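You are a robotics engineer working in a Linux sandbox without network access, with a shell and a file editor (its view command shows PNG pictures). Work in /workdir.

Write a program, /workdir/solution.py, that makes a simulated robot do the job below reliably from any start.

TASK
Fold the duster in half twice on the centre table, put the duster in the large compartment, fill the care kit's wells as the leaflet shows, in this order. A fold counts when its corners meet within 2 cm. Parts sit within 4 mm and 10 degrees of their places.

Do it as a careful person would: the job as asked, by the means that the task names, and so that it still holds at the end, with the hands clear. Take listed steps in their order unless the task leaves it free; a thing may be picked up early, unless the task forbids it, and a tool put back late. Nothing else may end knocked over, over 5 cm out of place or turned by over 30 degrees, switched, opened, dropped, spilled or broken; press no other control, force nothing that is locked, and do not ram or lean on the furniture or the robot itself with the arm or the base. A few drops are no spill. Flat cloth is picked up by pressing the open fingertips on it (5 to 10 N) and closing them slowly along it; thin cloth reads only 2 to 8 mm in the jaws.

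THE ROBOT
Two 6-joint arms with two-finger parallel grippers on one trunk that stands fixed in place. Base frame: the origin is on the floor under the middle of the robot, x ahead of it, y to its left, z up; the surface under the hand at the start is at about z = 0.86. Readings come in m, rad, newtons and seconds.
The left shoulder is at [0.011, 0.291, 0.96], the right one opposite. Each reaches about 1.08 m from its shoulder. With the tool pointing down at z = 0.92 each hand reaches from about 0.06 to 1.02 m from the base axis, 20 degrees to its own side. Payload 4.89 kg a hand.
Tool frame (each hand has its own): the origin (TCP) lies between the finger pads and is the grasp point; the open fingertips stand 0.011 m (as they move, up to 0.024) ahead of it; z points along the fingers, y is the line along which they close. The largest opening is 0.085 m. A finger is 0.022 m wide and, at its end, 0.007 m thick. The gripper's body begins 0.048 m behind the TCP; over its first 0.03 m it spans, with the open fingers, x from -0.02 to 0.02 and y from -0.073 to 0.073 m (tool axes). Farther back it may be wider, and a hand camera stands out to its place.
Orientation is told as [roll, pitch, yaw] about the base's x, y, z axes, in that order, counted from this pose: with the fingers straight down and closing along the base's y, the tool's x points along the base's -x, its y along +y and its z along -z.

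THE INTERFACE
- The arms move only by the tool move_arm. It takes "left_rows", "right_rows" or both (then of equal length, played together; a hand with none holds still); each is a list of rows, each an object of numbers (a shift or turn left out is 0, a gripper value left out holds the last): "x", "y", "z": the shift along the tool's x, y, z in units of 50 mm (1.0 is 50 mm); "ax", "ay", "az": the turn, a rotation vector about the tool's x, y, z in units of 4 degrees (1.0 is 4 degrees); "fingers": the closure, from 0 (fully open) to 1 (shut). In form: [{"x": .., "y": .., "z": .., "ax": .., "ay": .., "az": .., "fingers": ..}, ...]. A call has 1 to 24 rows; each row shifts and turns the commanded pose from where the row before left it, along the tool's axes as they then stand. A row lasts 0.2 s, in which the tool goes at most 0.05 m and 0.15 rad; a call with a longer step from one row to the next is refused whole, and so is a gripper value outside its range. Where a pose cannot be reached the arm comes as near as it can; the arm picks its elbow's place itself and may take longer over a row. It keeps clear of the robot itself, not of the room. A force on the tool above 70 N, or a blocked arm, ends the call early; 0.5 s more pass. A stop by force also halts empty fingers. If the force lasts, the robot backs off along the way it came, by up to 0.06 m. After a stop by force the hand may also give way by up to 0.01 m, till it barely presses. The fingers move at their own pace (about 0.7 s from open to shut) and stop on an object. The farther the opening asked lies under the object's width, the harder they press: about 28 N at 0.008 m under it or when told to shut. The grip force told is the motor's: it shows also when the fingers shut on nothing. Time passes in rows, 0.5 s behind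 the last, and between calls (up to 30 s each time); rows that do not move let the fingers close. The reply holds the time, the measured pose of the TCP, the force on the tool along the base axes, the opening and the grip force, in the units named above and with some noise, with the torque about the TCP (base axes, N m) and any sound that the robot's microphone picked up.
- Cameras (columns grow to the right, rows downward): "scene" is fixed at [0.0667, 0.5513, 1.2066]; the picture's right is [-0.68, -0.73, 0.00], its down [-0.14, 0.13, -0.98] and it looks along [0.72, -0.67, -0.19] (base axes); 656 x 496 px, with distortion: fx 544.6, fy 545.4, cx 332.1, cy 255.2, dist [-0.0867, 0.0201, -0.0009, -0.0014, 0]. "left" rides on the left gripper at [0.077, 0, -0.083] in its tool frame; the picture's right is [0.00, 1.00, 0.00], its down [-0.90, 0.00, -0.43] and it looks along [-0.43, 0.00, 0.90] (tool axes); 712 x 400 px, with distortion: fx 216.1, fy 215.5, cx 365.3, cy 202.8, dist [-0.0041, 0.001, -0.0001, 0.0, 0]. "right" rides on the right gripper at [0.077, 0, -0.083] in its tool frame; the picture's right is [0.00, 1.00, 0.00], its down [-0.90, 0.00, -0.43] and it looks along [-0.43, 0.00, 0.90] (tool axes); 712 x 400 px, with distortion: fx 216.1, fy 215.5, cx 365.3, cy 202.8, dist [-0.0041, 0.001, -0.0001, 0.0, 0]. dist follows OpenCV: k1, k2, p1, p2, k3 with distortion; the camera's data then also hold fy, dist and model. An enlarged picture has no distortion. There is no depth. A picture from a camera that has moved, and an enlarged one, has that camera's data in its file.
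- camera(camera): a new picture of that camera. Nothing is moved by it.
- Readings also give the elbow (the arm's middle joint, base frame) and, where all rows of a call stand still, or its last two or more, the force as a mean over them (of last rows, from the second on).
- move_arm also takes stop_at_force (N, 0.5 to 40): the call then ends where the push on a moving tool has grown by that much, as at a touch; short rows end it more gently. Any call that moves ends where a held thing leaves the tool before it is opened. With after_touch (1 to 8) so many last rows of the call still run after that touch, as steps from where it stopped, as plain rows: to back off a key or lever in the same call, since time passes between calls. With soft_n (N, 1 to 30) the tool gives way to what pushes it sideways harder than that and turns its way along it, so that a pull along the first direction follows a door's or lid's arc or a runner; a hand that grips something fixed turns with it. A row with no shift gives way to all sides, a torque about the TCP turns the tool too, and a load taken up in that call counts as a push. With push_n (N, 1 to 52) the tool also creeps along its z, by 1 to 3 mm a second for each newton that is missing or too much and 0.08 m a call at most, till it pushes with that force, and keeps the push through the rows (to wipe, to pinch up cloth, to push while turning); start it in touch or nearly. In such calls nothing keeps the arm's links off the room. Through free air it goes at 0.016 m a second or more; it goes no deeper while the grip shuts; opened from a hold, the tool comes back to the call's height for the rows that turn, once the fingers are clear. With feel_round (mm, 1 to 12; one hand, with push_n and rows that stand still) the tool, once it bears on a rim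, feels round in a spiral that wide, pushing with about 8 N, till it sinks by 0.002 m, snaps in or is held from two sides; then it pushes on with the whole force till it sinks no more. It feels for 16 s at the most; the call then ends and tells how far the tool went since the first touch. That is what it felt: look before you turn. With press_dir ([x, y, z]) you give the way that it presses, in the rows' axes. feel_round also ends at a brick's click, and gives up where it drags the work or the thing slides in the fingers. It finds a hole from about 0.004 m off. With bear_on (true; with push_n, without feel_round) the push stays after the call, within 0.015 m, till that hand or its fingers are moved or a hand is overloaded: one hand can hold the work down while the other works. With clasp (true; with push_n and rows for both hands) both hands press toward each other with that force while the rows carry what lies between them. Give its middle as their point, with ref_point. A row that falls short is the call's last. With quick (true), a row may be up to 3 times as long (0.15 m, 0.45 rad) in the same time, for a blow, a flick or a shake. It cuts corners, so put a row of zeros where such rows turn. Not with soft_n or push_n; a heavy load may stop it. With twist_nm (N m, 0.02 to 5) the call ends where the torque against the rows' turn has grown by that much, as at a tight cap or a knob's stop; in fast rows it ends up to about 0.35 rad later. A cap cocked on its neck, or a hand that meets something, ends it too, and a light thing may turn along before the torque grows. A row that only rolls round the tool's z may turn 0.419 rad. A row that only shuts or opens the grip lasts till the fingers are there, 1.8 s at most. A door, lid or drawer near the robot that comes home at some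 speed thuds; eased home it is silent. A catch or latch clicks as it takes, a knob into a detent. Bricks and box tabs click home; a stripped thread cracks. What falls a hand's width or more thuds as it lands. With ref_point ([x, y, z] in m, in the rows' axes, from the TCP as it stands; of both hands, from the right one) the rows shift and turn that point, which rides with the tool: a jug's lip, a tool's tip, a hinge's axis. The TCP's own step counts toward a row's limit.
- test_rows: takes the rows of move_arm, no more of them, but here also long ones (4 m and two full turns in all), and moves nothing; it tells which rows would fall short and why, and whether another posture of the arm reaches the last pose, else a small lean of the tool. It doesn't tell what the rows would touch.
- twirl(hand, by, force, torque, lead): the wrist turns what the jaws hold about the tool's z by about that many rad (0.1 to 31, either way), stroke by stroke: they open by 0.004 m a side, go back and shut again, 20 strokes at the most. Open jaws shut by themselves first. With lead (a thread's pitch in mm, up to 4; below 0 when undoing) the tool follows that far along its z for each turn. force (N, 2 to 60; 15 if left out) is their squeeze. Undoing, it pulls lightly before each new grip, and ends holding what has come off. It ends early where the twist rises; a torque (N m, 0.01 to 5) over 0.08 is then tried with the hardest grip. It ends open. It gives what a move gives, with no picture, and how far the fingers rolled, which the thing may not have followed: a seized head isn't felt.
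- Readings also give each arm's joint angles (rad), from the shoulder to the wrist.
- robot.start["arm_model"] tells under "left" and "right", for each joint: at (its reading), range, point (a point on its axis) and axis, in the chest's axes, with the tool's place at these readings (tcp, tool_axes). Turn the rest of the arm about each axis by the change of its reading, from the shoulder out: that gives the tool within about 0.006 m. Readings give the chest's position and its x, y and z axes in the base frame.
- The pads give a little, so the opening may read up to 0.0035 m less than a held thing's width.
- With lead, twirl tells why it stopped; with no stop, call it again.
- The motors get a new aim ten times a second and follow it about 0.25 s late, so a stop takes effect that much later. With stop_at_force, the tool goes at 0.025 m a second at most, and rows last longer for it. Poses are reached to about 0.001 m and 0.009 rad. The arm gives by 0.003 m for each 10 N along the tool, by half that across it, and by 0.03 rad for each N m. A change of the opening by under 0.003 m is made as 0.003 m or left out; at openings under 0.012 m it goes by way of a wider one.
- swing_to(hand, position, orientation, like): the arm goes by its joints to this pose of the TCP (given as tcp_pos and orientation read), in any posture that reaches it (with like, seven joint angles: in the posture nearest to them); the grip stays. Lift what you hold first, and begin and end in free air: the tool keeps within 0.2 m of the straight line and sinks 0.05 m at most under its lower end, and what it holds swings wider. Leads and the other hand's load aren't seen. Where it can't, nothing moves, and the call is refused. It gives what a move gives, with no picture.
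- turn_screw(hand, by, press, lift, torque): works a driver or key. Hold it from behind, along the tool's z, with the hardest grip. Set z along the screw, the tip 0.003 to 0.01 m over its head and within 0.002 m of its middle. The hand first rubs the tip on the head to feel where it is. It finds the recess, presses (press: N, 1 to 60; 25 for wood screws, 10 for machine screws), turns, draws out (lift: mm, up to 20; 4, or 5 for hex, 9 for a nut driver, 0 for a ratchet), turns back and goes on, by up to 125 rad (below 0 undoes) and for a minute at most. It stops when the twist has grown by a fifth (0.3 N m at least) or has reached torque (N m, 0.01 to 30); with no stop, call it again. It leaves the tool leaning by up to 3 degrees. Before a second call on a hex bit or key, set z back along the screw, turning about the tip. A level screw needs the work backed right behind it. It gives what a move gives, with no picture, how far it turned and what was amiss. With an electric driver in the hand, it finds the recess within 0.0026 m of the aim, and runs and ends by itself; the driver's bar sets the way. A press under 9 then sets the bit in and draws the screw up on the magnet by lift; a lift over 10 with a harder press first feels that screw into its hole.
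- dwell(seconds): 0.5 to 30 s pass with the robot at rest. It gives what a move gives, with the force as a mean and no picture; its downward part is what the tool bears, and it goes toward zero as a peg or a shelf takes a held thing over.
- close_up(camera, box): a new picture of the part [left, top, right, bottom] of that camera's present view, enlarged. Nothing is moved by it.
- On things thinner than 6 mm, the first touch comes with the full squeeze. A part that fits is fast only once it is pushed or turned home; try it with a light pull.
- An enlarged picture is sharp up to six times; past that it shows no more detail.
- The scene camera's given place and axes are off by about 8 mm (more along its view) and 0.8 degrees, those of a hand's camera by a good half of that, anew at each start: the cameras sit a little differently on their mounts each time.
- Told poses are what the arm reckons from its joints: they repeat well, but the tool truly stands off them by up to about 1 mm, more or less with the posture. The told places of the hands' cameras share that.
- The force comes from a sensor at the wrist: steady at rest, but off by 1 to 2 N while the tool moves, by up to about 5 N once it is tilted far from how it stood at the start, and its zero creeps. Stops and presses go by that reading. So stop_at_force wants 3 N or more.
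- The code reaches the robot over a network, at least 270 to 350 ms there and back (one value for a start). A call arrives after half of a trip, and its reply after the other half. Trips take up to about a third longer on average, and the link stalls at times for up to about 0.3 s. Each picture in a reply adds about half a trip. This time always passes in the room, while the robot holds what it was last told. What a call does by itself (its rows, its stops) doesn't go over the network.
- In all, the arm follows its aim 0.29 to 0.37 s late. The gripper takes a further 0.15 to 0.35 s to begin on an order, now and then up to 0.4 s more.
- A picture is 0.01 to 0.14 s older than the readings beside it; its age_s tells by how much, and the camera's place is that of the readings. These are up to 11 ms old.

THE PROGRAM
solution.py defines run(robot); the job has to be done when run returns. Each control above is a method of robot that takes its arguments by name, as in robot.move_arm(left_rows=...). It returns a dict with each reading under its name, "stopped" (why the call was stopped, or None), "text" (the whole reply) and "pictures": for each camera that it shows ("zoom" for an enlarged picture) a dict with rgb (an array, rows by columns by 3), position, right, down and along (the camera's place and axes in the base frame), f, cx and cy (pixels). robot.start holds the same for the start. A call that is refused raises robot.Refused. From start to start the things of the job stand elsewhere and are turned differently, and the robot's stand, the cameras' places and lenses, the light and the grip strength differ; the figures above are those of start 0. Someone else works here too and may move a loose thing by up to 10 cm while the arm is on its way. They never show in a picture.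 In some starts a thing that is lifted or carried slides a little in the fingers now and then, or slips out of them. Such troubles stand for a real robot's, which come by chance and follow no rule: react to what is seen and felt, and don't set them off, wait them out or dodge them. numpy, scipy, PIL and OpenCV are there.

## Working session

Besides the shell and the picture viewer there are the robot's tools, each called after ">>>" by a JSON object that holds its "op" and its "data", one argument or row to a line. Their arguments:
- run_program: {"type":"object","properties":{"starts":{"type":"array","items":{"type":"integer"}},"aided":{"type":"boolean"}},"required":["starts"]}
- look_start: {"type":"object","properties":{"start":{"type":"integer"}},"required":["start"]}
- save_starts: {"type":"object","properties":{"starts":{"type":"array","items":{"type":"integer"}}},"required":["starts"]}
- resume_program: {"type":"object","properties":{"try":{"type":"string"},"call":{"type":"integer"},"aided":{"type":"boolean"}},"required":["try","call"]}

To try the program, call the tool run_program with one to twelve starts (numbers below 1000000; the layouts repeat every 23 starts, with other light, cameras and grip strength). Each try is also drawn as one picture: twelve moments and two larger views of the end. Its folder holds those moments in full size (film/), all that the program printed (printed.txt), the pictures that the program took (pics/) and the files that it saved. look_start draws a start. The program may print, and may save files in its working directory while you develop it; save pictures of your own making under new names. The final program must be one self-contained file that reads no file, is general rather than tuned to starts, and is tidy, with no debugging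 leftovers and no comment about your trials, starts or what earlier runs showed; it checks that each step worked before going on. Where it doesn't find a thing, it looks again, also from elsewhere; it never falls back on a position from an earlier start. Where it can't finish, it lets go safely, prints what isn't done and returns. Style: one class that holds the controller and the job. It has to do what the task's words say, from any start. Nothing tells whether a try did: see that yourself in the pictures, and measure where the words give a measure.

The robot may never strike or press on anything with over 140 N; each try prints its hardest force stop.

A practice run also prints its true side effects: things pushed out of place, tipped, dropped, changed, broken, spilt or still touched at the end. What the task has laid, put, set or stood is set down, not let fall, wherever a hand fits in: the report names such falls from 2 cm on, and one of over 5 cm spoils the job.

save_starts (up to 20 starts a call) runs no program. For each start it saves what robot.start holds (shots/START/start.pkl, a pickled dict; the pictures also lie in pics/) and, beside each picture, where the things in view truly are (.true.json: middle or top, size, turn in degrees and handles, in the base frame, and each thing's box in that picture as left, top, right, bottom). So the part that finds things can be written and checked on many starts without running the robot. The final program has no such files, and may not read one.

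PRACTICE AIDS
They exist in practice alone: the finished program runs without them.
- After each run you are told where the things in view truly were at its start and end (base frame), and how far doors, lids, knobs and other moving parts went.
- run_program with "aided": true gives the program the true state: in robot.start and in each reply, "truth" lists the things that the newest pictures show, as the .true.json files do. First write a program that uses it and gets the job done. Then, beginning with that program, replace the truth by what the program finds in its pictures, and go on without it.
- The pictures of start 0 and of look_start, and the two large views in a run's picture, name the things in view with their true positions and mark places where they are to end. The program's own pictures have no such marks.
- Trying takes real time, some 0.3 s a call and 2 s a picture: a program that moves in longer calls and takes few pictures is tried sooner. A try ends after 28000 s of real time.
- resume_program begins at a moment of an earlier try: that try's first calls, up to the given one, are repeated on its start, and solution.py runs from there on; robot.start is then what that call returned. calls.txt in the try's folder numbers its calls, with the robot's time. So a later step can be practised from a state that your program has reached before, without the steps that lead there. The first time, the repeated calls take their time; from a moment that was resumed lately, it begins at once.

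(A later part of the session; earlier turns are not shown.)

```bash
sub('dbg',""",'F',np.round([s.state[h+'_contact_force'] for h in HANDS]).astype(int).tolist() if tag in('pressed','taut','down') else '')""",")")
sub('dbg',"s.adjust_left_camera();del s.fixtures['unseen']","s.adjust_left_camera();del s.fixtures['unseen']") if 0 else 0
E
PYTHONPATH=.:$PYTHONPATH python3 tmp/a.py
cat > e15.py <<'E'
@guarded
def run(robot):
    s=CareKitJob(robot);LIMIT[0]=400;restore(s);robot.start['pictures']=pickle.loads(base64.b64decode(LENS))
    s.measure_edge();log('edge',s.zone[0],in_frame(s.bench,vec(thing(s,'centre table')['top'][0]-.465,s.bench[1]+.4,0))[0])
    log('DONE',s.fold_and_stow())
E
./mk.sh state.py lens.py e15.py; python3 -c "import solution"; rm -f log.txt views.pkl
cat > t8.py <<'E'
# cloth planner test on true layouts with the kinematic stand-in
from t6 import *
import solution
def square(j,x,y,a,b):
    C=[j.on_table(x+p,y+q,.003) for p,q in((0,0),(a,0),(a,b),(0,b))]
    border=np.vstack([np.linspace(C[i],C[(i+1)%4],int(np.linalg.norm(C[i]-C[(i+1)%4])*1000),endpoint=False) for i in range(4)])
    cs=corners_of(border)
    for c in cs:c['mark']=c['square']
    return {'border':border,'corners':cs,'area':a*b,'inner':np.mean(C,0)[None],'whole':True}
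solution.log=lambda *a:print(' ',*[np.round(x,2) if isinstance(x,(float,np.ndarray)) else x for x in a[:4] if x is not P],end='') if a[0] in('CLAMP','STOW','leans','FETCH') else 0
CareKitJob.cloth_err=CareKitJob.side_err=lambda *a:''
def note(s,t):
    if t in('down',):print('',t,np.round([np.degrees(np.arccos(-s.pose(h)[1][2,2])) for h in HANDS]),end='')
CareKitJob.note=note;CareKitJob.holding=lambda s:[h for h in HANDS if s.width(h)<.01];CareKitJob.look_for_case=lambda s:0
CareKitJob.trailing_side=lambda s,a:(np.array([s.on_table(a,y,.003) for y in s.off_corner(s.tips())[:,1]+vec(-INSET,INSET)]),0.)
_p=CareKitJob.play;gap=[1,1,1]
def p(s,paths,*a,**k):
    if len(paths)==2:gap[0]=min(gap[0],s.arms_apart(paths['right'],paths['left'],.0).min())
    for h,x in paths.items():
        c,r=s.balls(h,*x,0.,fingers=False);gap[1]=min(gap[1],(s.distance(c)-r).min());gap[2]=min(gap[2],s.skeleton(h,*x)['stretch'].min())
    return _p(s,paths,*a,**k)
CareKitJob.play=p
def G():print(' gap %.3f %.3f st %.2f %.1fs'%(*gap,time.time()-t0));gap[:]=1,1,1;j.rest(*HANDS)
for s in map(int,sys.argv[1:]):
    j=world(s);print(s,j.case);t0=time.time();j.zone=(-.229,.204,.222,.69);j.fixtures['dispenser']=[box_on(j.bench,(-.03,.5,.685,1.2),TABLE,TABLE+.21)];j.fixtures['table']=[box_on(j.bench,(-.229,1,-2,2),0,TABLE)]
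    j.parts={n:p for n,p in j.parts.items() if p['foot'][1]-j.case[1]<.157};D=DUSTER
    try:
        if os.environ.get('ALL'):
            j.spread(square(j,.03,.045,D,D));G();j.fetch(square(j,.15,-.24,.15,.15));G()
        for f,(a,b),(c,d) in((0,(D,D),(D,D)),(1,(D/2,D),(D,D/2)),(2,(D/2,D/2),(D/2,D/2))):
            q=square(j,.025,.045,a,b);j.slide(q,j.side_to_hold(q,f),f);j.rest(*HANDS)
            q=square(j,-.02,.045,c,d);e=j.side_to_hold(q,f);assert j.juts_out(e);(j.fold if f<2 else j.stow)(e);G()
    except Trouble as e:print('  TROUBLE',e)
E
ALL=1 python3 t8.py 0 11 14 19 7 4 10
```

```text
0 [ 0.779 -0.22   0.   ]
 gap 0.055 0.024 st 0.42 2.3s
  FETCH left [ 0.22 -0.16  0.02] gap 0.089 0.046 st 0.53 2.4s
  CLAMP 0.03 (1, -1) [0.93 0.86] down [46. 46.] gap 0.058 0.021 st 0.19 2.9s
  CLAMP 0.09 (-1, 1) [0.93 0.93] down [43. 41.] gap 0.012 0.022 st 0.25 3.3s
  CLAMP 0.11 (-1, 1) [0.93 0.93]  STOW [-1.  0.  0.] 0.6 down [17. 35.]  leans [0.3  0.61] gap 0.012 0.012 st 0.25 3.8s
11 [ 0.829 -0.32   0.   ]
 gap 0.049 0.023 st 0.49 2.5s
  FETCH right [ 0.22 -0.16  0.02] gap 0.085 0.047 st 0.53 2.6s
  CLAMP 0.01 (1, -1) [0.93 0.93] down [46. 46.] gap 0.052 0.022 st 0.28 3.1s
  CLAMP 0.09 (-1, 1) [0.93 0.93] down [43. 41.] gap 0.012 0.022 st 0.34 3.4s
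  CLAMP 0.14 (-1, 1) [0.93 0.93]  STOW [-1.  0.  0.] 0.6  TROUBLE the hands cannot take the duster there
14 [ 0.829 -0.12   0.   ]
 gap 0.012 0.022 st 0.34 1.8s
  FETCH left [ 0.22 -0.16  0.02] gap 0.119 0.047 st 0.53 1.8s
  CLAMP 0.17 (1, -1) [0.93 0.93] down [46. 46.] gap 0.058 0.022 st 0.22 2.3s
  CLAMP 0.23 (-1, 1) [0.93 0.93] down [43. 41.] gap 0.012 0.022 st 0.25 2.7s
  CLAMP 0.11 (-1, 1) [0.93 0.93]  STOW [-1.  0.  0.] 0.6 down [30. 34.]  leans [0.53 0.6 ] gap 0.012 0.013 st 0.25 3.2s
19 [ 0.879 -0.22   0.   ]
 gap 0.049 0.024 st 0.51 2.0s
  FETCH right [ 0.22 -0.16  0.02] gap 0.131 -0.003 st 0.53 2.1s
  CLAMP 0.14 (1, -1) [0.93 0.93] down [46. 46.] gap 0.052 0.022 st 0.29 2.6s
  CLAMP 0.22 (-1, 1) [0.93 0.93] down [43. 41.] gap 0.012 0.022 st 0.33 3.0s
  CLAMP 0.11 (-1, 1) [0.93 0.93]  STOW [-1.  0.  0.] 0.6  TROUBLE the hands cannot take the duster there
7 [ 0.879 -0.17   0.   ]
 gap 0.012 0.022 st 0.33 1.8s
  FETCH left [ 0.22 -0.16  0.02] gap 0.137 0.026 st 0.53 1.9s
  CLAMP 0.21 (1, -1) [0.93 0.93] down [46. 46.] gap 0.052 0.022 st 0.28 2.4s
  CLAMP 0.27 (-1, 1) [0.93 0.93] down [43. 41.] gap 0.012 0.022 st 0.31 2.8s
  CLAMP 0.11 (-1, 1) [0.93 0.93]  STOW [-1.  0.  0.] 0.6 down [25. 32.]  leans [0.44 0.56] gap 0.012 0.012 st 0.31 3.3s
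4 [ 0.779 -0.12   0.   ]
 gap 0.055 0.029 st 0.41 2.0s
  FETCH left [ 0.22 -0.16  0.02] gap 0.138 0.047 st 0.53 2.1s
  CLAMP 0.22 (1, -1) [0.93 0.72] down [46. 46.] gap 0.058 0.020 st 0.20 2.6s
  CLAMP 0.15 (-1, 1) [0.93 0.93] down [41. 43.] gap 0.012 0.022 st 0.20 3.0s
  CLAMP 0.1 (-1, 1) [0.93 0.93]  STOW [-1.  0.  0.] 0.6 down [25. 32.]  leans [0.44 0.56] gap 0.012 0.011 st 0.20 3.5s
10 [ 0.779 -0.32   0.   ]
 gap 0.055 0.023 st 0.45 2.2s
  FETCH left [ 0.22 -0.16  0.02] gap 0.093 0.029 st 0.53 2.3s
  CLAMP 0.0 (1, -1) [0.93 0.93] down [46. 46.] gap 0.058 0.022 st 0.24 2.7s
  CLAMP 0.08 (-1, 1) [0.93 0.93] down [43. 41.] gap 0.012 0.022 st 0.30 3.1s
  CLAMP 0.09 (-1, 1) [0.93 0.93]  STOW [-1.  0.  0.] 0.6 down [25. 32.]  leans [0.44 0.56] gap 0.012 0.011 st 0.31 3.5s
```

```bash
cd /workdir && ls && wc -l src/*.py && cat mk.sh && cat src/00_head.py
```

```text
base.py
cl.py
cv.py
ds.py
e1.py
e10.py
e11.py
e12.py
e13.py
e14.py
e15.py
e2.py
e3.py
e4.py
e5.py
e6.py
e7.py
e8.py
e9.py
ed.py
f1.py
fake.py
fd.py
fs.py
lens.py
mk.sh
mont.py
pics
pl.py
pm.py
ps.py
rp.py
rs.py
runs
shots
solution.py
src
src_v1
src_v2
src_v3
src_v4
start0
state.py
t1.py
t2.py
t3.py
t4.py
t5.py
t6.py
t7.py
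t8.py
tmp
tr.py
v
w1.py
w2.py
w2h.py
w3.py
w4.py
x16.py
    80 src/00_head.py
   167 src/10_util.py
    94 src/15_cloth.py
   271 src/20_motion.py
   433 src/30_camera.py
   328 src/40_parts.py
   536 src/50_duster.py
    60 src/dbg.py
  1969 total
#!/bin/bash
cd /workdir; cat src/[0-8]*.py src/dbg.py "$@" > /workdir/solution.py
"""Fold the duster twice, stow it in the care kit and fill the kit's wells."""
import itertools

import cv2
import numpy as np
from scipy import ndimage
from scipy.optimize import least_squares
from scipy.spatial.transform import Rotation

HANDS = ("right", "left")
UP = np.array([0.0, 0.0, 1.0])
TOOL_DOWN = np.diag([-1.0, 1.0, -1.0])
CORNERS = np.array(list(itertools.product((-1.0, 1.0), repeat=3)))

# Arms and grippers (m).
SIDE = {"right": 1.0, "left": -1.0}
SHOULDER = {"right": np.array([0.06, -0.42, 0.96]), "left": np.array([0.06, 0.42, 0.96])}
UPPER_ARM, FOREARM, WRIST_ASIDE, WRIST_LINK, WRIST_TO_TCP = 0.425, 0.392, 0.134, 0.1, 0.242
STRETCH = 0.803
FULL_OPENING = 0.085
CAMERA_MOUNT = np.array([0.077, 0.0, -0.083])
CAMERA_AXES = np.array([[0.0, -0.903, -0.43], [1.0, 0.0, 0.0], [0.0, -0.43, 0.903]])
CLEAR_SIGHT = np.array([-0.15, 0.0, 0.989])

# Heights (m), and rectangles (near, far, right, left) measured from the middle of the case.
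TABLE, BOARD, CASE_FLOOR, PLATE, RIM = 0.86, 0.87, 0.875, 0.89, 0.896
BOARD_SIZE = np.array([0.296, 0.444])
CASE_AREA = (-0.105, 0.105, -0.165, 0.165)
PLATE_AREA = (-0.1, 0.1, -0.16, -0.048)
COMPARTMENT_AREA = (-0.1, 0.1, -0.042, 0.16)
UNSEEN = np.array([1.0, 0.0, TABLE]), np.eye(3), np.array([0.5, 1.0, 0.11])

# The leaflet's parts in its order: the well's place in the case, the cylinders (radius, from, to, colour)
# that make up the part, and whether a lid's seam marks its top.
PARTS = {
    "fret oil": {"well": (0.072, -0.132), "seam": False,
                 "shape": [(0.013, 0.0, 0.054, "yellow"), (0.0088, 0.064, 0.082, "black")]},
    "polish": {"well": (0.072, -0.076), "seam": False,
               "shape": [(0.017, 0.0, 0.07, "blue"), (0.0088, 0.08, 0.1, "black")]},
    "slide": {"well": (0.024, -0.132), "seam": False, "shape": [(0.012, 0.0, 0.058, "brass")]},
    "brush": {"well": (0.024, -0.076), "seam": False,
              "shape": [(0.0105, 0.0, 0.046, "green"), (0.0113, 0.046, 0.0715, "bristle")]},
    "lube stick": {"well": (-0.024, -0.132), "seam": True, "shape": [(0.009, 0.0, 0.046, "black")]},
    "pin tube": {"well": (-0.024, -0.076), "seam": True, "shape": [(0.011, 0.0, 0.05, "purple")]},
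    "wax pot": {"well": (-0.072, -0.132), "seam": True, "shape": [(0.015, 0.0, 0.036, "white")]},
    "pick tin": {"well": (-0.072, -0.076), "seam": True, "shape": [(0.018, 0.0, 0.034, "red")]},
}
WELL_PLAY = 0.0008
CARRY_STEP = 0.016
SEAM = 0.8
SURE, LIKELY = 0.45, 0.22
TAKING_ROOM, LEAVING_ROOM, SAG = 0.014, 0.007, 0.005

# The duster's side, and where it is pinched: how far beside a corner, how far within the hem and from what opening.
DUSTER = 0.293
BESIDE, WITHIN, PINCH_OPENING = 0.016, 0.013, 0.038

# To be clamped, a side juts over the table's edge and keeps a margin from the board; the fingers take it inset from its ends.
OVERHANG, MARGIN, INSET = 0.02, 0.045, 0.014
CLAMP_OPENING, CLAMP_LEAN = 0.056, 0.93
SLIDE_LAG = 0.003

# The fingertips' way (ahead, up, lean) to lay the folded duster in the compartment, from the middle of its floor.
STOW_PATH = (-0.085, 0.185, 0.0), (-0.085, 0.14, 0.0), (-0.005, 0.07, 0.3), (0.035, 0.028, 0.6), (0.047, 0.012, 0.6)
P = {"deep": 0.0, "land": 0.0085, "apex": 0.95, "arc": 1.0, "lean": 0.8, "misfit": 0.02}

# Ranges of hue (degrees), saturation and brightness, with the grey board as white, and the step in tone
# to be expected at a thing's edge; the most telling colours first.
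COLOURS = {
    "blue": ((200, 245), (0.25, 2), (0.1, 9), 0.35),
    "purple": ((255, 305), (0.2, 2), (0.1, 9), 0.35),
    "red": ((-15, 13), (0.35, 2), (0.2, 9), 0.35),
    "green": ((75, 165), (0.15, 2), (0.1, 9), 0.35),
    "yellow": ((40, 66), (0.42, 2), (0.4, 9), 0.3),
    "brass": ((29, 54), (0.52, 2), (-1, 9), 0.35),
    "bristle": ((10, 44), (0.12, 0.55), (-1, 0.78), 0.5),
    "black": ((-99, 999), (-1, 0.42), (-1, 0.7), 0.7),
    "white": ((-99, 999), (-1, 0.22), (0.8, 9), 0.2),
}
```

```bash
cd /workdir && cat src/50_duster.py
```

```text
    # ---- seeing the duster ----

    def find_work_area(self):
        """Finds the bare table to the left of the board: from the table's edge, and up to the green tape dispenser."""
        near, far, _, left = self.board
        view = self.look("left", placed(self.bench, vec(near + 0.08, left + 0.25, TABLE)), 0.5, vec(0.26, 0.42, 0))
        cells = grid((near - 0.14, far + 0.1, left + 0.03, left + 0.7), 0.002, TABLE)
        pixels = project(view, placed(self.bench, cells))
        rise = np.median(np.diff(sample(view["tones"][..., 1], pixels[:70, :200]), axis=0), 1)
        edge = cells[np.argmax(rise) + 1, 0, 0] if rise.max() > 0.03 else near - 0.045
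        green = ndimage.binary_opening(sample(likeness(view, "green"), pixels) > 0.5, iterations=4) & (cells[..., 1] > left + 0.25)
        x, y, _ = cells[green].min(0) if green.any() else cells[-1, -1]
        self.fixtures["dispenser"] = [box_on(self.bench, (x - 0.005, x + 0.5, y - 0.005, y + 0.5), TABLE, TABLE + 0.21)]
        self.fixtures["beside the dispenser"] = [box_on(self.bench, (edge, x + 0.5, y + 0.15, y + 0.5), TABLE, TABLE + 0.3)]
        self.zone = edge, far + 0.09, left, min(y, left + 0.5)

    def adjust_left_camera(self):
        """Finds, with the case's wells, how the left hand's camera is mounted."""
        views = [self.look("left", self.plate_middle(), distance, vec(0.11, 0.07, 0), turn(yaw * UP) @ TOOL_DOWN)
                 for yaw, distance in ((-1.9, 0.27), (-0.6, 0.33), (0.9, 0.27))]
        values, fit = self.fit_case(views, self.case, np.zeros(6), (0.008, 0.003, 0.001, 0.001), play=0.001)
        log("left mount", fit, values[3:] * 1000, (values[:3] - self.case) * 1000)
        if fit > 0.5:
            self.mount["left"] = values[3:]
        self.balance(self.developed(self.picture("left")))

    def measure_edge(self):
        """Measures the table's near edge from close by and from over the table, where its front face does not show."""
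        view = self.look("left", self.on_table(0.07, 0.17, 0), 0.3, vec(0.11, 0.18, 0))
        cells = grid((self.zone[0] - 0.025, self.zone[0] + 0.025, self.zone[2] + 0.02, self.zone[2] + 0.33), 0.0005, TABLE)
        tones = sample(view["tones"], project(view, placed(self.bench, cells)))
        step = ndimage.gaussian_filter1d(np.median(np.linalg.norm(tones[4:] - tones[:-4], axis=-1), 1), 2)
        self.zone = cells[2 + np.argmax(step), 0, 0], *self.zone[1:]
        self.fixtures["table"] = [box_on(self.bench, (self.zone[0], 1.0, -2.0, 2.0), 0.0, TABLE)]

    def on_table(self, ahead, aside, up):
        """A place told from the work area's near right corner."""
        return placed(self.bench, vec(self.zone[0] + ahead, self.zone[2] + aside, TABLE + up))

    def off_corner(self, points):
        """How far places lie from the work area's near right corner: ahead, aside and up."""
        return in_frame(self.bench, points) - vec(self.zone[0], self.zone[2], TABLE)

    def duster_in(self, view, area, height=TABLE + 0.003):
        """The duster's outline within an area of the board's frame: its border, its corners and its size."""
        cells = placed(self.bench, grid(area, 0.001, height))
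        pixels = project(view, cells)
        shown = sample(self.unhidden(view), pixels) > 0.99
        colours, raw = sample(view["colours"], pixels), sample(view["rgb"], pixels)
        clipped = np.mean((raw[..., 0] > 251) & (raw[..., 2] < 130))
        mask = cloth_mask(colours, clipped, shown) if shown.mean() > 0.1 else None
        if mask is None or mask.sum() < 1500:
            return None
        border = cells[0, 0] + 0.001 * border_of(mask) @ turn(self.bench[2] * UP).T
        shade = np.log(cv2.GaussianBlur(colours[..., 1], (0, 0), 1.5) + 0.1)
        ripple = np.abs(shade - cv2.GaussianBlur(shade * mask, (0, 0), 8) / (cv2.GaussianBlur(1.0 * mask, (0, 0), 8) + 1e-6))
        depth, hidden = ndimage.distance_transform_edt(mask), ~ndimage.binary_erosion(shown, iterations=3)
        corners = corners_of(border)
        for corner in corners:
            apart = np.linalg.norm(cells - corner["point"], axis=-1)
            rough = np.percentile(np.append(ripple[(depth > 5) & (apart < 0.045)], 0), 95)
            corner["mark"] = corner["square"] * np.exp(-(rough / 0.12) ** 2) * (apart[hidden].min() > 0.006)
        return {"border": border, "corners": corners, "area": mask.sum() * 1e-6, "whole": np.sum(mask & hidden) < 100,
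                "inner": cells[depth > min(25, 0.7 * depth.max())], "mask": mask, "colours": colours, "cells": cells}

    def see_duster(self):
        """Looks at the work area from above, and farther round if the duster is not there."""
        near, far, right, left = self.zone
        for aside in (0.0, -0.25, 0.2):
            area = near - 0.05, far + 0.3 * abs(aside), right - 0.04 + aside, left + aside
            pose = self.viewpoint("left", self.on_table(0.18, 0.2 + aside, 0), 0.48, alone=True)
            self.travel({"right": self.rest_pose("right"), "left": pose}, FULL_OPENING)
            self.call("dwell", seconds=0.5)
            duster = self.duster_in(self.close_up("left", placed(self.bench, grid(area, 0.01, TABLE))), area)
            if duster:
                return {**duster, "whole": duster["whole"] and aside == 0}
        raise Trouble("the duster was not found")

    @staticmethod
    def edge_holds(duster):
        """Pairs of places to pinch on one hem, at a corner and as far from it as the hem can be followed.

        Where it runs on to a second corner, its ends are told too, from right to left as seen from outside.
        """
        border, holds = duster["border"], []
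        for corner, way in itertools.product(duster["corners"] if duster["area"] > 0.33 * DUSTER ** 2 else [], (-1, 1)):
            count, end = straight_run(border, corner["index"], way), None
            for other in duster["corners"]:
                steps = way * (other["index"] - corner["index"]) % len(border)
                apart = np.linalg.norm(other["point"] - corner["point"])
                if other["mark"] > 0.3 and 0.9 * DUSTER < 0.001 * steps < 1.1 * DUSTER and 0.75 * DUSTER < apart < 1.06 * DUSTER:
                    count, end = steps, other
            if count > 115 and corner["mark"] > 0.1:
                hem = stretch_of(border, corner["index"], corner["index"] + way * count)
                within = WITHIN + P["deep"] * bool(end)
                first = corner["point"] + BESIDE * corner["sides"][way] + within * corner["sides"][-way]
                last = (end["point"] + BESIDE * end["sides"][-way] + within * end["sides"][way] if end
                        else hem[-28] + within * way * np.cross(UP, unit(hem[-1] - hem[0])))
                holds.append({"points": np.array([first, last]), "slack": False, "length": DUSTER - within - 0.015,
                              "worth": 0.001 * count * (corner["mark"] + (end["mark"] if end else 0.0)) ** 0.5,
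                              "ends": np.array([corner["point"], end["point"]])[::-way] if end else None})
        return holds

    @staticmethod
    def tip_holds(duster):
        """Pairs of places to pinch: at a tip of the outline, and beside another tip that lies far from it.

        Held askew like this, the duster's free corners do not come to lie on each other.
        """
        border, holds = duster["border"], []
        for (tip, other), way in itertools.product(itertools.permutations(duster["corners"], 2), (-1, 1)):
            index = other["index"] + 85 * way
            middle, along, wavy = line_through(stretch_of(border, index - 15, index + 15))
            points = np.array([tip["point"] + 0.024 * tip["inward"], middle + 0.012 * np.cross(UP, along)])
            span = min(np.linalg.norm(tip["point"] - other["point"]), 0.25, np.linalg.norm(points[1] - points[0]) + 0.08)
            holds.append({"points": points, "slack": True, "length": 0.27,
                          "worth": 0.15 * span * (1 + 0.4 * tip["mark"] + 0.2 * other["mark"] - min(100 * wavy, 0.3))})
        return holds

    def side_to_hold(self, duster, folds):
        """The ends of the side to take a duster by that was folded so often; None if it does not lie fit for that."""
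        left = heading(self.bench[2] + np.pi / 2)
        if folds == 0:
            sides = [hold["ends"] for hold in self.edge_holds(duster) if hold["ends"] is not None and duster["area"] > 0.66 * DUSTER ** 2]
        else:
            box = rectangle_round(duster["border"])
            sides = np.stack([box, np.roll(box, 1, 0)], 1)
            sizes = np.sort(np.linalg.norm(sides[:2, 1] - sides[:2, 0], axis=1))
            log("sizes", sizes * 1000)
            if np.abs(sizes - vec(DUSTER / 2, DUSTER / folds) - 0.002).max() > P["misfit"]:
                return None
            left = turn(-0.3 * (folds == 1) * UP) @ left
        for ends in sorted(sides, key=lambda ends: -unit(ends[1] - ends[0]) @ left):
            ends, flaw = measured_side(duster["border"], ends)
            short = DUSTER / (2 if folds else 1) - np.linalg.norm(ends[1] - ends[0])
            log("side", folds, flaw * 1000, short * 1000, self.side_err(ends))
            if abs(short) < 0.016 and flaw < (0.02 if folds else 0.009) and unit(ends[1] - ends[0]) @ left > -0.3:
                return ends
        return None

    def trailing_side(self, ahead):
        """The ends of the side that trails so far from the table's edge, each seen from the hand on its side, and its flaw."""
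        aside = self.off_corner(self.tips())[:, 1] + vec(-INSET, INSET)
        ends, borders = np.array([self.on_table(ahead, y, 0.003) for y in aside]), []
        for hand, end in zip(HANDS, ends):
            x, y, _ = in_frame(self.bench, end)
            area = x - 0.07, x + 0.095, y - 0.085 + 0.01 * SIDE[hand], y + 0.085 + 0.01 * SIDE[hand]
            patch = self.duster_in(self.close_up(hand, placed(self.bench, grid(area, 0.005, TABLE))), area)
            if patch is None:
                return ends, np.inf
            borders.append(patch["border"][inside(in_frame(self.bench, patch["border"]), area, -0.004)])
        return measured_side(np.vstack(borders), ends)

    def lies_stowed(self):
        """Whether the duster is seen lying in the compartment, still folded."""
        self.rest("left")
        middle = placed(self.case, vec(0, (COMPARTMENT_AREA[2] + COMPARTMENT_AREA[3]) / 2, CASE_FLOOR))
        view = self.look("right", middle, 0.36, vec(0.15, 0.15, 0))
        x, y, _ = in_frame(self.bench, middle)
        duster = self.duster_in(view, widened((x, x, y, y), 0.15), CASE_FLOOR + 0.008)
        if duster is None:
            return False
        box = rectangle_round(duster["border"])
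        sizes = np.linalg.norm(box[1:3] - box[:2], axis=1)
        log("stowed sizes", sizes * 1000, duster["area"] / DUSTER ** 2)
        return (np.abs(sizes - DUSTER / 2 - 0.002).max() < P["misfit"]
                and inside(in_frame(self.case, duster["border"]), COMPARTMENT_AREA, 0.005).all())

    # ---- planning for two hands on the duster ----

    def leant_options(self, hand, tip, wanted, grip):
        """Poses near wanted axes that put the fingertips at a place, their balls, and the cost of those in reach and clear.

        For a pinch they lean only about their closing direction, so that both touch, and the corners that touch are aimed.
        """
        if grip == "shut":
            (axes, lean), twist = self.leanings(wanted, 0.8), 0.0
        else:
            leans, twists, pivot = ((np.arange(-14, 15) * 0.05, np.arange(-2, 3) * 0.3, wanted[:, 1]) if grip == "pinch"
                                    else (np.arange(-1, 5) * 0.07, np.arange(-2, 3) * 0.1, np.cross(UP, unit(at_height(wanted[:, 2], 0)))))
            lean, twist = np.reshape(np.meshgrid(leans, twists), (2, -1))
            axes = turn(np.outer(twist, UP)) @ turn(np.outer(lean, pivot)) @ wanted
        opening = PINCH_OPENING * (grip == "pinch")
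        points = tip - tip_ahead(opening) * axes[..., 2]
        if grip == "pinch":
            points += 0.009 * np.clip(6 * axes[:, 2, :1], -1, 1) * axes[..., 0]
        if grip != "clamp":
            points[:, 2] = tip[2] - (axes[:, 2] @ self.finger_balls(opening)[:, :3].T).min(1)
        centres, radii = self.balls(hand, points, axes, opening, fingers=False)
        good = self.reachable(hand, points, axes) & ((self.distance(centres) - radii).min(-1) > 0.01)
        if grip == "clamp":
            good &= self.reachable(hand, points - 0.02 * heading(self.bench[2]), axes)
        return {"points": points, "axes": axes, "centres": centres.astype(np.float32), "radii": radii.astype(np.float32),
                "cost": np.where(good, lean ** 2 + twist ** 2, np.inf)}

    def both(self, tips, lean, facing, grip="shut", before=None, limit=1.5):
        """The best poses for the hands at two tips, leant about their line and with the cameras along it, and the cost.

        Poses that point like those before are preferred.
        """
        line = unit(at_height(tips[1] - tips[0], 0))
        options = [self.leant_options(hand, tip, turn(-lean * line) @ tool_axes(-UP, np.cross(way * line, UP)), grip)
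                   for hand, tip, way in zip(HANDS, tips, facing)]
        cost = np.add.outer(*[option["cost"] + (0.3 * np.sum((option["axes"][..., 2] - before[hand][1][:, 2]) ** 2, -1) if before else 0)
                              for hand, option in zip(HANDS, options)])
        order = np.argsort(cost, axis=None)[:np.sum(cost < limit)]
        for chunk in filter(len, np.split(order, range(10, len(order), 200))):
            pairs = np.unravel_index(chunk, cost.shape)
            apart = self.gap_between(*[(option["centres"][picks], option["radii"]) for option, picks in zip(options, pairs)]) > 0.016
            if apart.any():
                best = tuple(picks[np.argmax(apart)] for picks in pairs)
                return {hand: (option["points"][pick], option["axes"][pick]) for hand, option, pick in zip(HANDS, options, best)}, cost[best]
        return None, np.inf

    def course_cost(self, stations, facing, grip, limit):
        """The cost of gripping at the first station and going through the others without a wrist unwinding."""
        total, before = 0.0, None
        for index, (tips, lean) in enumerate(stations):
            weight = 1 / (len(stations) - 1) if index else 3.0
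            poses, cost = self.both(tips, lean, facing, "shut" if index else grip, limit=min((limit - total) / weight, 1.0))
            total += weight * cost
            if poses is None:
                return np.inf
            rolls = vec(*[self.skeleton(hand, poses[hand][0][None], poses[hand][1][None])["roll"][0] for hand in HANDS])
            if index and np.abs(rolls - before).max() > np.pi:
                return np.inf
            before = rolls
        return total

    def best_course(self, points, courses, grip):
        """Shares two places to grip out to the hands, and picks the cameras' facing and one of the courses; None if none will do.
< truncated lines 233-276 >
...r point, axes in map(self.pose, HANDS)])

    def span(self):
        return np.linalg.norm(np.diff(self.tips(), axis=0))

    def holding(self):
        """The hands that have cloth between their shut fingers."""
        return [hand for hand in HANDS if 0.0014 < self.width(hand) < 0.02 and self.state[hand + "_grip_force"] > 5]

    def lead(self, plan, stations, step):
        """Takes the hands that hold the duster through stations; their line turns without shrinking."""
        ways, now = [self.aim], self.tips()
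        for tips, lean in stations:
            first, last = now[1] - now[0], tips[1] - tips[0]
            angle = np.arctan2(np.cross(first, last)[2], first @ last)
            count = int(max(abs(angle) / 0.25, np.linalg.norm(tips - now, axis=1).max() / 0.12)) + 1
            for share in np.arange(1, count + 1) / count:
                line = (1 - share) * turn(share * angle * UP) @ first + share * turn((share - 1) * angle * UP) @ last
                middle = (1 - share) * now.mean(0) + share * tips.mean(0)
                poses = self.both(middle + np.outer([-0.5, 0.5], line), lean, plan["facing"], before=ways[-1])[0]
                ways += [poses] if poses else []
            now = tips
        if poses is None:
            raise Trouble("the hands cannot take the duster there")
        stop = self.move(ways[1:], step, 0.0)
        if stop or len(self.holding()) < 2:
            raise Trouble("the duster slipped, or the arms were stopped")

    def lift(self, plan, height):
        self.lead(plan, [(at_height(self.tips().T, [TABLE + height] * 2).T, 0.0)], 0.025)

    def pinch(self, poses):
        """Presses the open fingertips on the cloth, closes them slowly and lifts a little."""
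        self.travel({hand: self.within_reach(hand, point + 0.06 * UP, axes) for hand, (point, axes) in poses.items()}, PINCH_OPENING)
        if self.move([{hand: (point - back * axes[:, 2], axes) for hand, (point, axes) in poses.items()} for back in (0.025, 0.008)], 0.02):
            raise Trouble("the fingers did not get down to the duster")
        self.stay(poses, 5, push_n=7)
        if self.stay(poses, 7, np.linspace(PINCH_OPENING, 0, 8)[1:], push_n=7):
            self.stay(poses, 3, 0.0)
        self.shift(poses, 0.02 * UP, step=0.007, opening=0.0)
        self.note("pinched")

    def release(self, hands):
        self.stay(hands, 4, np.linspace(0.012, 0.03, 4))
        self.move([{hand: self.within_reach(hand, self.aim[hand][0] + 0.07 * UP, self.aim[hand][1]) for hand in hands}], 0.02)

    @staticmethod
    def jaws(poses, opening, by=0.0):
        """Poses for an opening that leave the lower fingertip where it is in the given shut poses, or so far from there."""
        return {hand: (point + by + (tip_ahead(0) - tip_ahead(opening)) * axes[:, 2] + np.sign(axes[2, 1]) * opening / 2 * axes[:, 1], axes)
                for hand, (point, axes) in poses.items()}

    def clamp(self, ends, courses):
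        """Takes the side that juts over the table's edge by its faces: a finger rises under each end and the other shuts on it.

        Returns the plan for going on, or None if a hand has missed.
        """
        aside = self.off_corner(ends)[:, 1] + vec(INSET, -INSET)
        plan = self.best_course(np.array([self.on_table(-0.004, y, 0.002) for y in aside]), courses, "clamp")
        if plan is None:
            raise Trouble("the hands cannot take the duster at the table's edge")
        log("CLAMP", plan["cost"], plan["facing"], vec(*[np.arccos(-plan["poses"][h][1][2, 2]) for h in HANDS]))
        back, down = -0.03 * heading(self.bench[2]), -0.021 * UP
        self.travel(self.jaws(plan["poses"], CLAMP_OPENING, back - down), CLAMP_OPENING)
        if self.move([self.jaws(plan["poses"], CLAMP_OPENING, by) for by in (back + down, down, 0.0)], 0.008):
            raise Trouble("the fingers did not get under the duster")
        self.note("under")
        openings = np.append(np.linspace(CLAMP_OPENING, 0, 8)[1:], [0.0, 0.0])
        rows = [self.jaws(plan["poses"], opening) for opening in openings]
        self.play({hand: tuple(map(np.array, zip(*[row[hand] for row in rows]))) for hand in HANDS}, openings)
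        self.note("clamped")
        if len(self.holding()) == 2:
            return plan
        self.unclamp(HANDS)
        return None

    def unclamp(self, hands):
        """Lifts the upper fingers off the cloth and draws the lower ones out from under it."""
        poses = {hand: self.aim[hand] for hand in hands}
        self.move([self.jaws(poses, opening) for opening in (0.007, 0.014, 0.014, 0.014)], opening=0.014)
        drawn = {hand: (point - 0.035 * axes[:, 2], axes) for hand, (point, axes) in self.aim.items() if hand in hands}
        self.move([drawn], 0.006)
        self.move([{hand: self.within_reach(hand, point + 0.04 * UP, axes) for hand, (point, axes) in drawn.items()}], 0.02)

    def let_down(self):
        """Draws the hands back. If they still hold the duster, one of them lays it in the work area first."""
        self.aim = {hand: self.pose(hand) for hand in HANDS}
        keeper = self.holding()[-1:]
        for hand in HANDS:
            if hand not in keeper:
                self.unclamp([hand])
                self.rest(hand)
        for hand in keeper:
            axes = tool_axes(-UP, self.aim[hand][1][:, 1])
            rise = self.within_reach(hand, at_height(self.aim[hand][0], TABLE + 0.36), axes)
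            self.move([{hand: self.within_reach(hand, at_height(rise[0], max(self.aim[hand][0][2], TABLE + 0.1)), axes)}], 0.03)
            self.travel({hand: self.within_reach(hand, self.on_table(0.08, 0.17, 0.36), axes)}, step=0.03)
            self.move([{hand: self.within_reach(hand, self.on_table(0.28, 0.17, 0.05), axes)}], 0.025)
            self.release([hand])

    def fetch(self, duster):
        """Pinches the duster with one hand, wherever it lies, and lays it in the work area."""
        self.rest(*HANDS)
        places = duster["inner"][self.off_corner(duster["inner"])[:, 0] > 0.025]
        for place in self.dice.permutation(places)[:20]:
            tip = at_height(place, self.support(place) + 0.006)
            for hand, angle in itertools.product(HANDS[::-1], np.arange(4) * np.pi / 2):
                option = self.leant_options(hand, tip, turn(angle * UP) @ TOOL_DOWN, "pinch")
                best = np.argmin(option["cost"])
                if option["cost"][best] < 0.3 and self.distance(tip + 0.02 * UP) > 0.025:
                    log("FETCH", hand, self.off_corner(tip))
                    self.pinch({hand: (option["points"][best], option["axes"][best])})
                    return self.let_down()
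        raise Trouble("the duster lies out of the hands' reach")

    def tauten(self):
        """Draws the left hand away from the right till the cloth between them is straight; returns their distance."""
        tips, span = self.tips(), self.span()
        if span < 0.365 and self.shift(["left"], (0.37 - span) * unit(tips[1] - tips[0]), step=0.004, stop_at_force=3):
            return self.span() - 0.012
        return self.span()

    def spread(self, duster):
        """Lifts the duster by the best hold that the hands can take and that has not failed, and drags it out over the table."""
        options = []
        for hold in sorted(self.edge_holds(duster) + self.tip_holds(duster), key=lambda hold: -hold["worth"]):
            if options and hold["worth"] < max(option[0] for option in options):
                break
            tried = any(np.linalg.norm(hold["points"] - point, axis=1).min() < 0.015 for point in self.failed)
            if not tried and self.off_corner(hold["points"]).min(0)[:2].min() > 0.015:
                plan = self.best_course(hold["points"], [(0.0, self.over_the_edge(hold["length"]))], "pinch")
                options += [(hold["worth"] / (1 + 0.4 * plan["cost"]), hold, plan)] if plan else []
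        if not options:
            self.failed = []
            return self.fetch(duster)
        _, hold, plan = max(options, key=lambda option: option[0])
        log("SPREAD", "tips" if hold["slack"] else "edge", hold.get("ends") is not None, hold["worth"], plan["cost"], plan["facing"], self.cloth_err(hold["points"]), P["deep"])
        self.failed += list(hold["points"])
        self.pinch(plan["poses"])
        self.lift(plan, 0.2)
        self.lead(plan, plan["way"](self.span())[:1], 0.03)
        self.lead(plan, plan["way"](self.tauten() if hold["slack"] else self.span())[1:], 0.018)
        self.release(HANDS)
        self.failed = []

    def juts_out(self, ends):
        """Whether a side of the duster lies ready to be clamped."""
        ahead, aside, _ = self.off_corner(ends).T
        return np.abs(ahead + OVERHANG).max() < 0.006 and abs(aside[0] - MARGIN) < 0.025

    def slide(self, duster, ends, folds):
        """Presses the left hand's open fingertips on the flat duster, and turns and shifts it till a side juts over the edge."""
        along = unit(ends[1] - ends[0])
        inward = np.cross(along, UP)
        angle = -np.arctan2(*in_frame(vec(0, 0, self.bench[2]), inward)[1::-1])
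        spot, line = (ends.mean(0) + DUSTER / 2 * inward, inward) if folds == 1 else (ends.mean(0) + 0.07 * inward, along)
        shares = np.linspace(0, 1, int(abs(angle) / 0.06) + 2)
        border, start = self.off_corner(duster["border"]), self.off_corner(spot)
        reach = np.array([((border - start) @ turn(share * angle * UP).T).min(0) for share in shares])
        goal = vec(-OVERHANG - SLIDE_LAG, MARGIN, 0) - turn(angle * UP) @ (self.off_corner(ends[0]) - start)
        near = max(border[:, 0].min(), 0.005) if abs(angle) > 0.3 else border[:, 0].min()
        corners = np.column_stack([0 * shares + near, np.interp(shares, [0, 1], [border[:, 1].min(), goal[1] + reach[-1, 1]]), 0 * shares])
        points = np.array([self.on_table(x, y, 0.009 + tip_ahead(FULL_OPENING)) for x, y, _ in (start, *(corners - reach), goal)])
        turns = turn(np.outer(np.concatenate([[0], shares, [1]]), angle * UP))
        axes = min((turns @ tool_axes(-UP, way * line) for way in (1, -1)),
                   key=lambda axes: np.abs(np.unwrap(self.skeleton("left", points, axes)["roll"])).max())
        if not self.reachable("left", points, axes).all() or self.clearance("left", points + 0.01 * UP, axes, FULL_OPENING).min() < 0.005:
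            return self.spread(duster)
        log("SLIDE", folds, angle, (goal - start)[:2] * 1000)
        self.travel({"left": (points[0] + 0.035 * UP, axes[0])}, FULL_OPENING)
        self.move([{"left": (points[0], axes[0])}], 0.02)
        self.stay(["left"], 5, push_n=6)
        points[:, 2] = self.aim["left"][0][2]
        self.move([{"left": pose} for pose in zip(points[1:], axes[1:])], 0.01, push_n=6)
        self.shift(["left"], 0.04 * UP, step=0.02)

    def fold(self, ends):
        """Clamps a side, drags the duster out behind it, and brings it back onto the trailing side; tells whether it did."""
        flaps = -0.004 - self.off_corner(ends)[:, 0] + P["land"]
        length = DUSTER - flaps.mean()
        plan = self.clamp(ends, [(0.0, self.over_the_edge(length))])
        if plan is None:
            return False
        span = self.span() - 0.001
        stations = plan["way"](span)
        self.lift(plan, 0.17)
        self.lead(plan, stations[:1], 0.03)
        self.lead(plan, stations[1:-1], 0.018)
        self.note("out")
        upper = DUSTER / 2 - flaps.mean()
        self.lead(plan, [(stations[-2][0] - back * upper * heading(self.bench[2]) + (up * upper - 0.028) * UP, 0.0)
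                         for back, up in ((0.4, 0.62), (0.95, P["apex"]))], 0.018)
        trailing, flaw = self.trailing_side(0.02)
        short = np.linalg.norm(ends[1] - ends[0]) - np.linalg.norm(trailing[1] - trailing[0])
        ahead = self.off_corner(trailing)[:, 0]
        self.note("apex")
        log("trailing", flaw * 1000, short * 1000, ahead * 1000, self.side_err(trailing))
        if flaw > (0.009 if span > 0.2 else 0.016) or abs(short) > 0.02 or np.abs(ahead - 0.02).max() > 0.025:
            self.lead(plan, stations[-2:], 0.018)
            self.release(HANDS)
            return False
        along = unit(trailing[1] - trailing[0])
        inward = np.cross(along, UP)
        landing = at_height(trailing.mean(0), TABLE) + np.outer([-0.5, 0.5], span * along) + np.outer(flaps, inward)
        arc = [(0.57, 0.8 * P["arc"], 0.3), (0.38, 0.63 * P["arc"], 0.5), (0.16, 0.34 * P["arc"], 0.7), (0.0, 0.06, P["lean"])]
        self.lead(plan, [(landing + upper * (back * inward + up * UP), lean) for back, up, lean in arc], 0.012)
        self.note("down")
        self.unclamp(HANDS)
        self.note("free")
        log("FOLDED", P)
        return True

    def stow(self, ends):
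        """Clamps the folded duster's open side and lays the duster in the compartment; tells whether the hands had it."""
        self.rest("left")
        self.look_for_case()
        plan = self.clamp(ends, list(self.stowing_courses()))
        if plan is None:
            return False
        stations = plan["way"](self.span() - 0.001)
        log("STOW", unit(at_height(stations[-1][0][0] - stations[1][0][0], 0)), stations[-1][1])
        self.lift(plan, 0.1)
        self.lead(plan, stations[:2], 0.025)
        self.note("hang")
        self.lead(plan, stations[2:], 0.012)
        self.note("down")
        log("leans", vec(*[np.arccos(-self.aim[h][1][2, 2]) for h in HANDS]))
        self.unclamp(HANDS)
        self.note("STOWED")
        return True

    def clear_work_area(self):
        """Stands the parts that are on the duster's side of the board somewhere else."""
        for name in PARTS:
            for _ in range(4):
                if name in self.parts and in_frame(self.bench, self.middle(name))[1] > self.board[3] - 0.065:
                    self.move_part(name, False)

    def fold_and_stow(self):
        """Spreads the duster out, folds it twice and stows it, each step after a new look; tells whether that is done."""
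        folds = 0
        for _ in range(45):
            try:
                duster = self.see_duster()
                self.note("SEEN %d %.2f" % (folds, duster["area"] / DUSTER ** 2))
                ends = self.side_to_hold(duster, folds) if duster["whole"] else None
                if ends is None:
                    folds = 0
                    (self.spread if duster["whole"] else self.fetch)(duster)
                elif not self.juts_out(ends):
                    self.slide(duster, ends, folds)
                elif folds < 2:
                    folds += self.fold(ends)
                elif self.stow(ends):
                    if self.lies_stowed():
                        return True
                    folds = 0
            except Trouble as trouble:
                log("TROUBLE", trouble)
                self.let_down()
        return False
```

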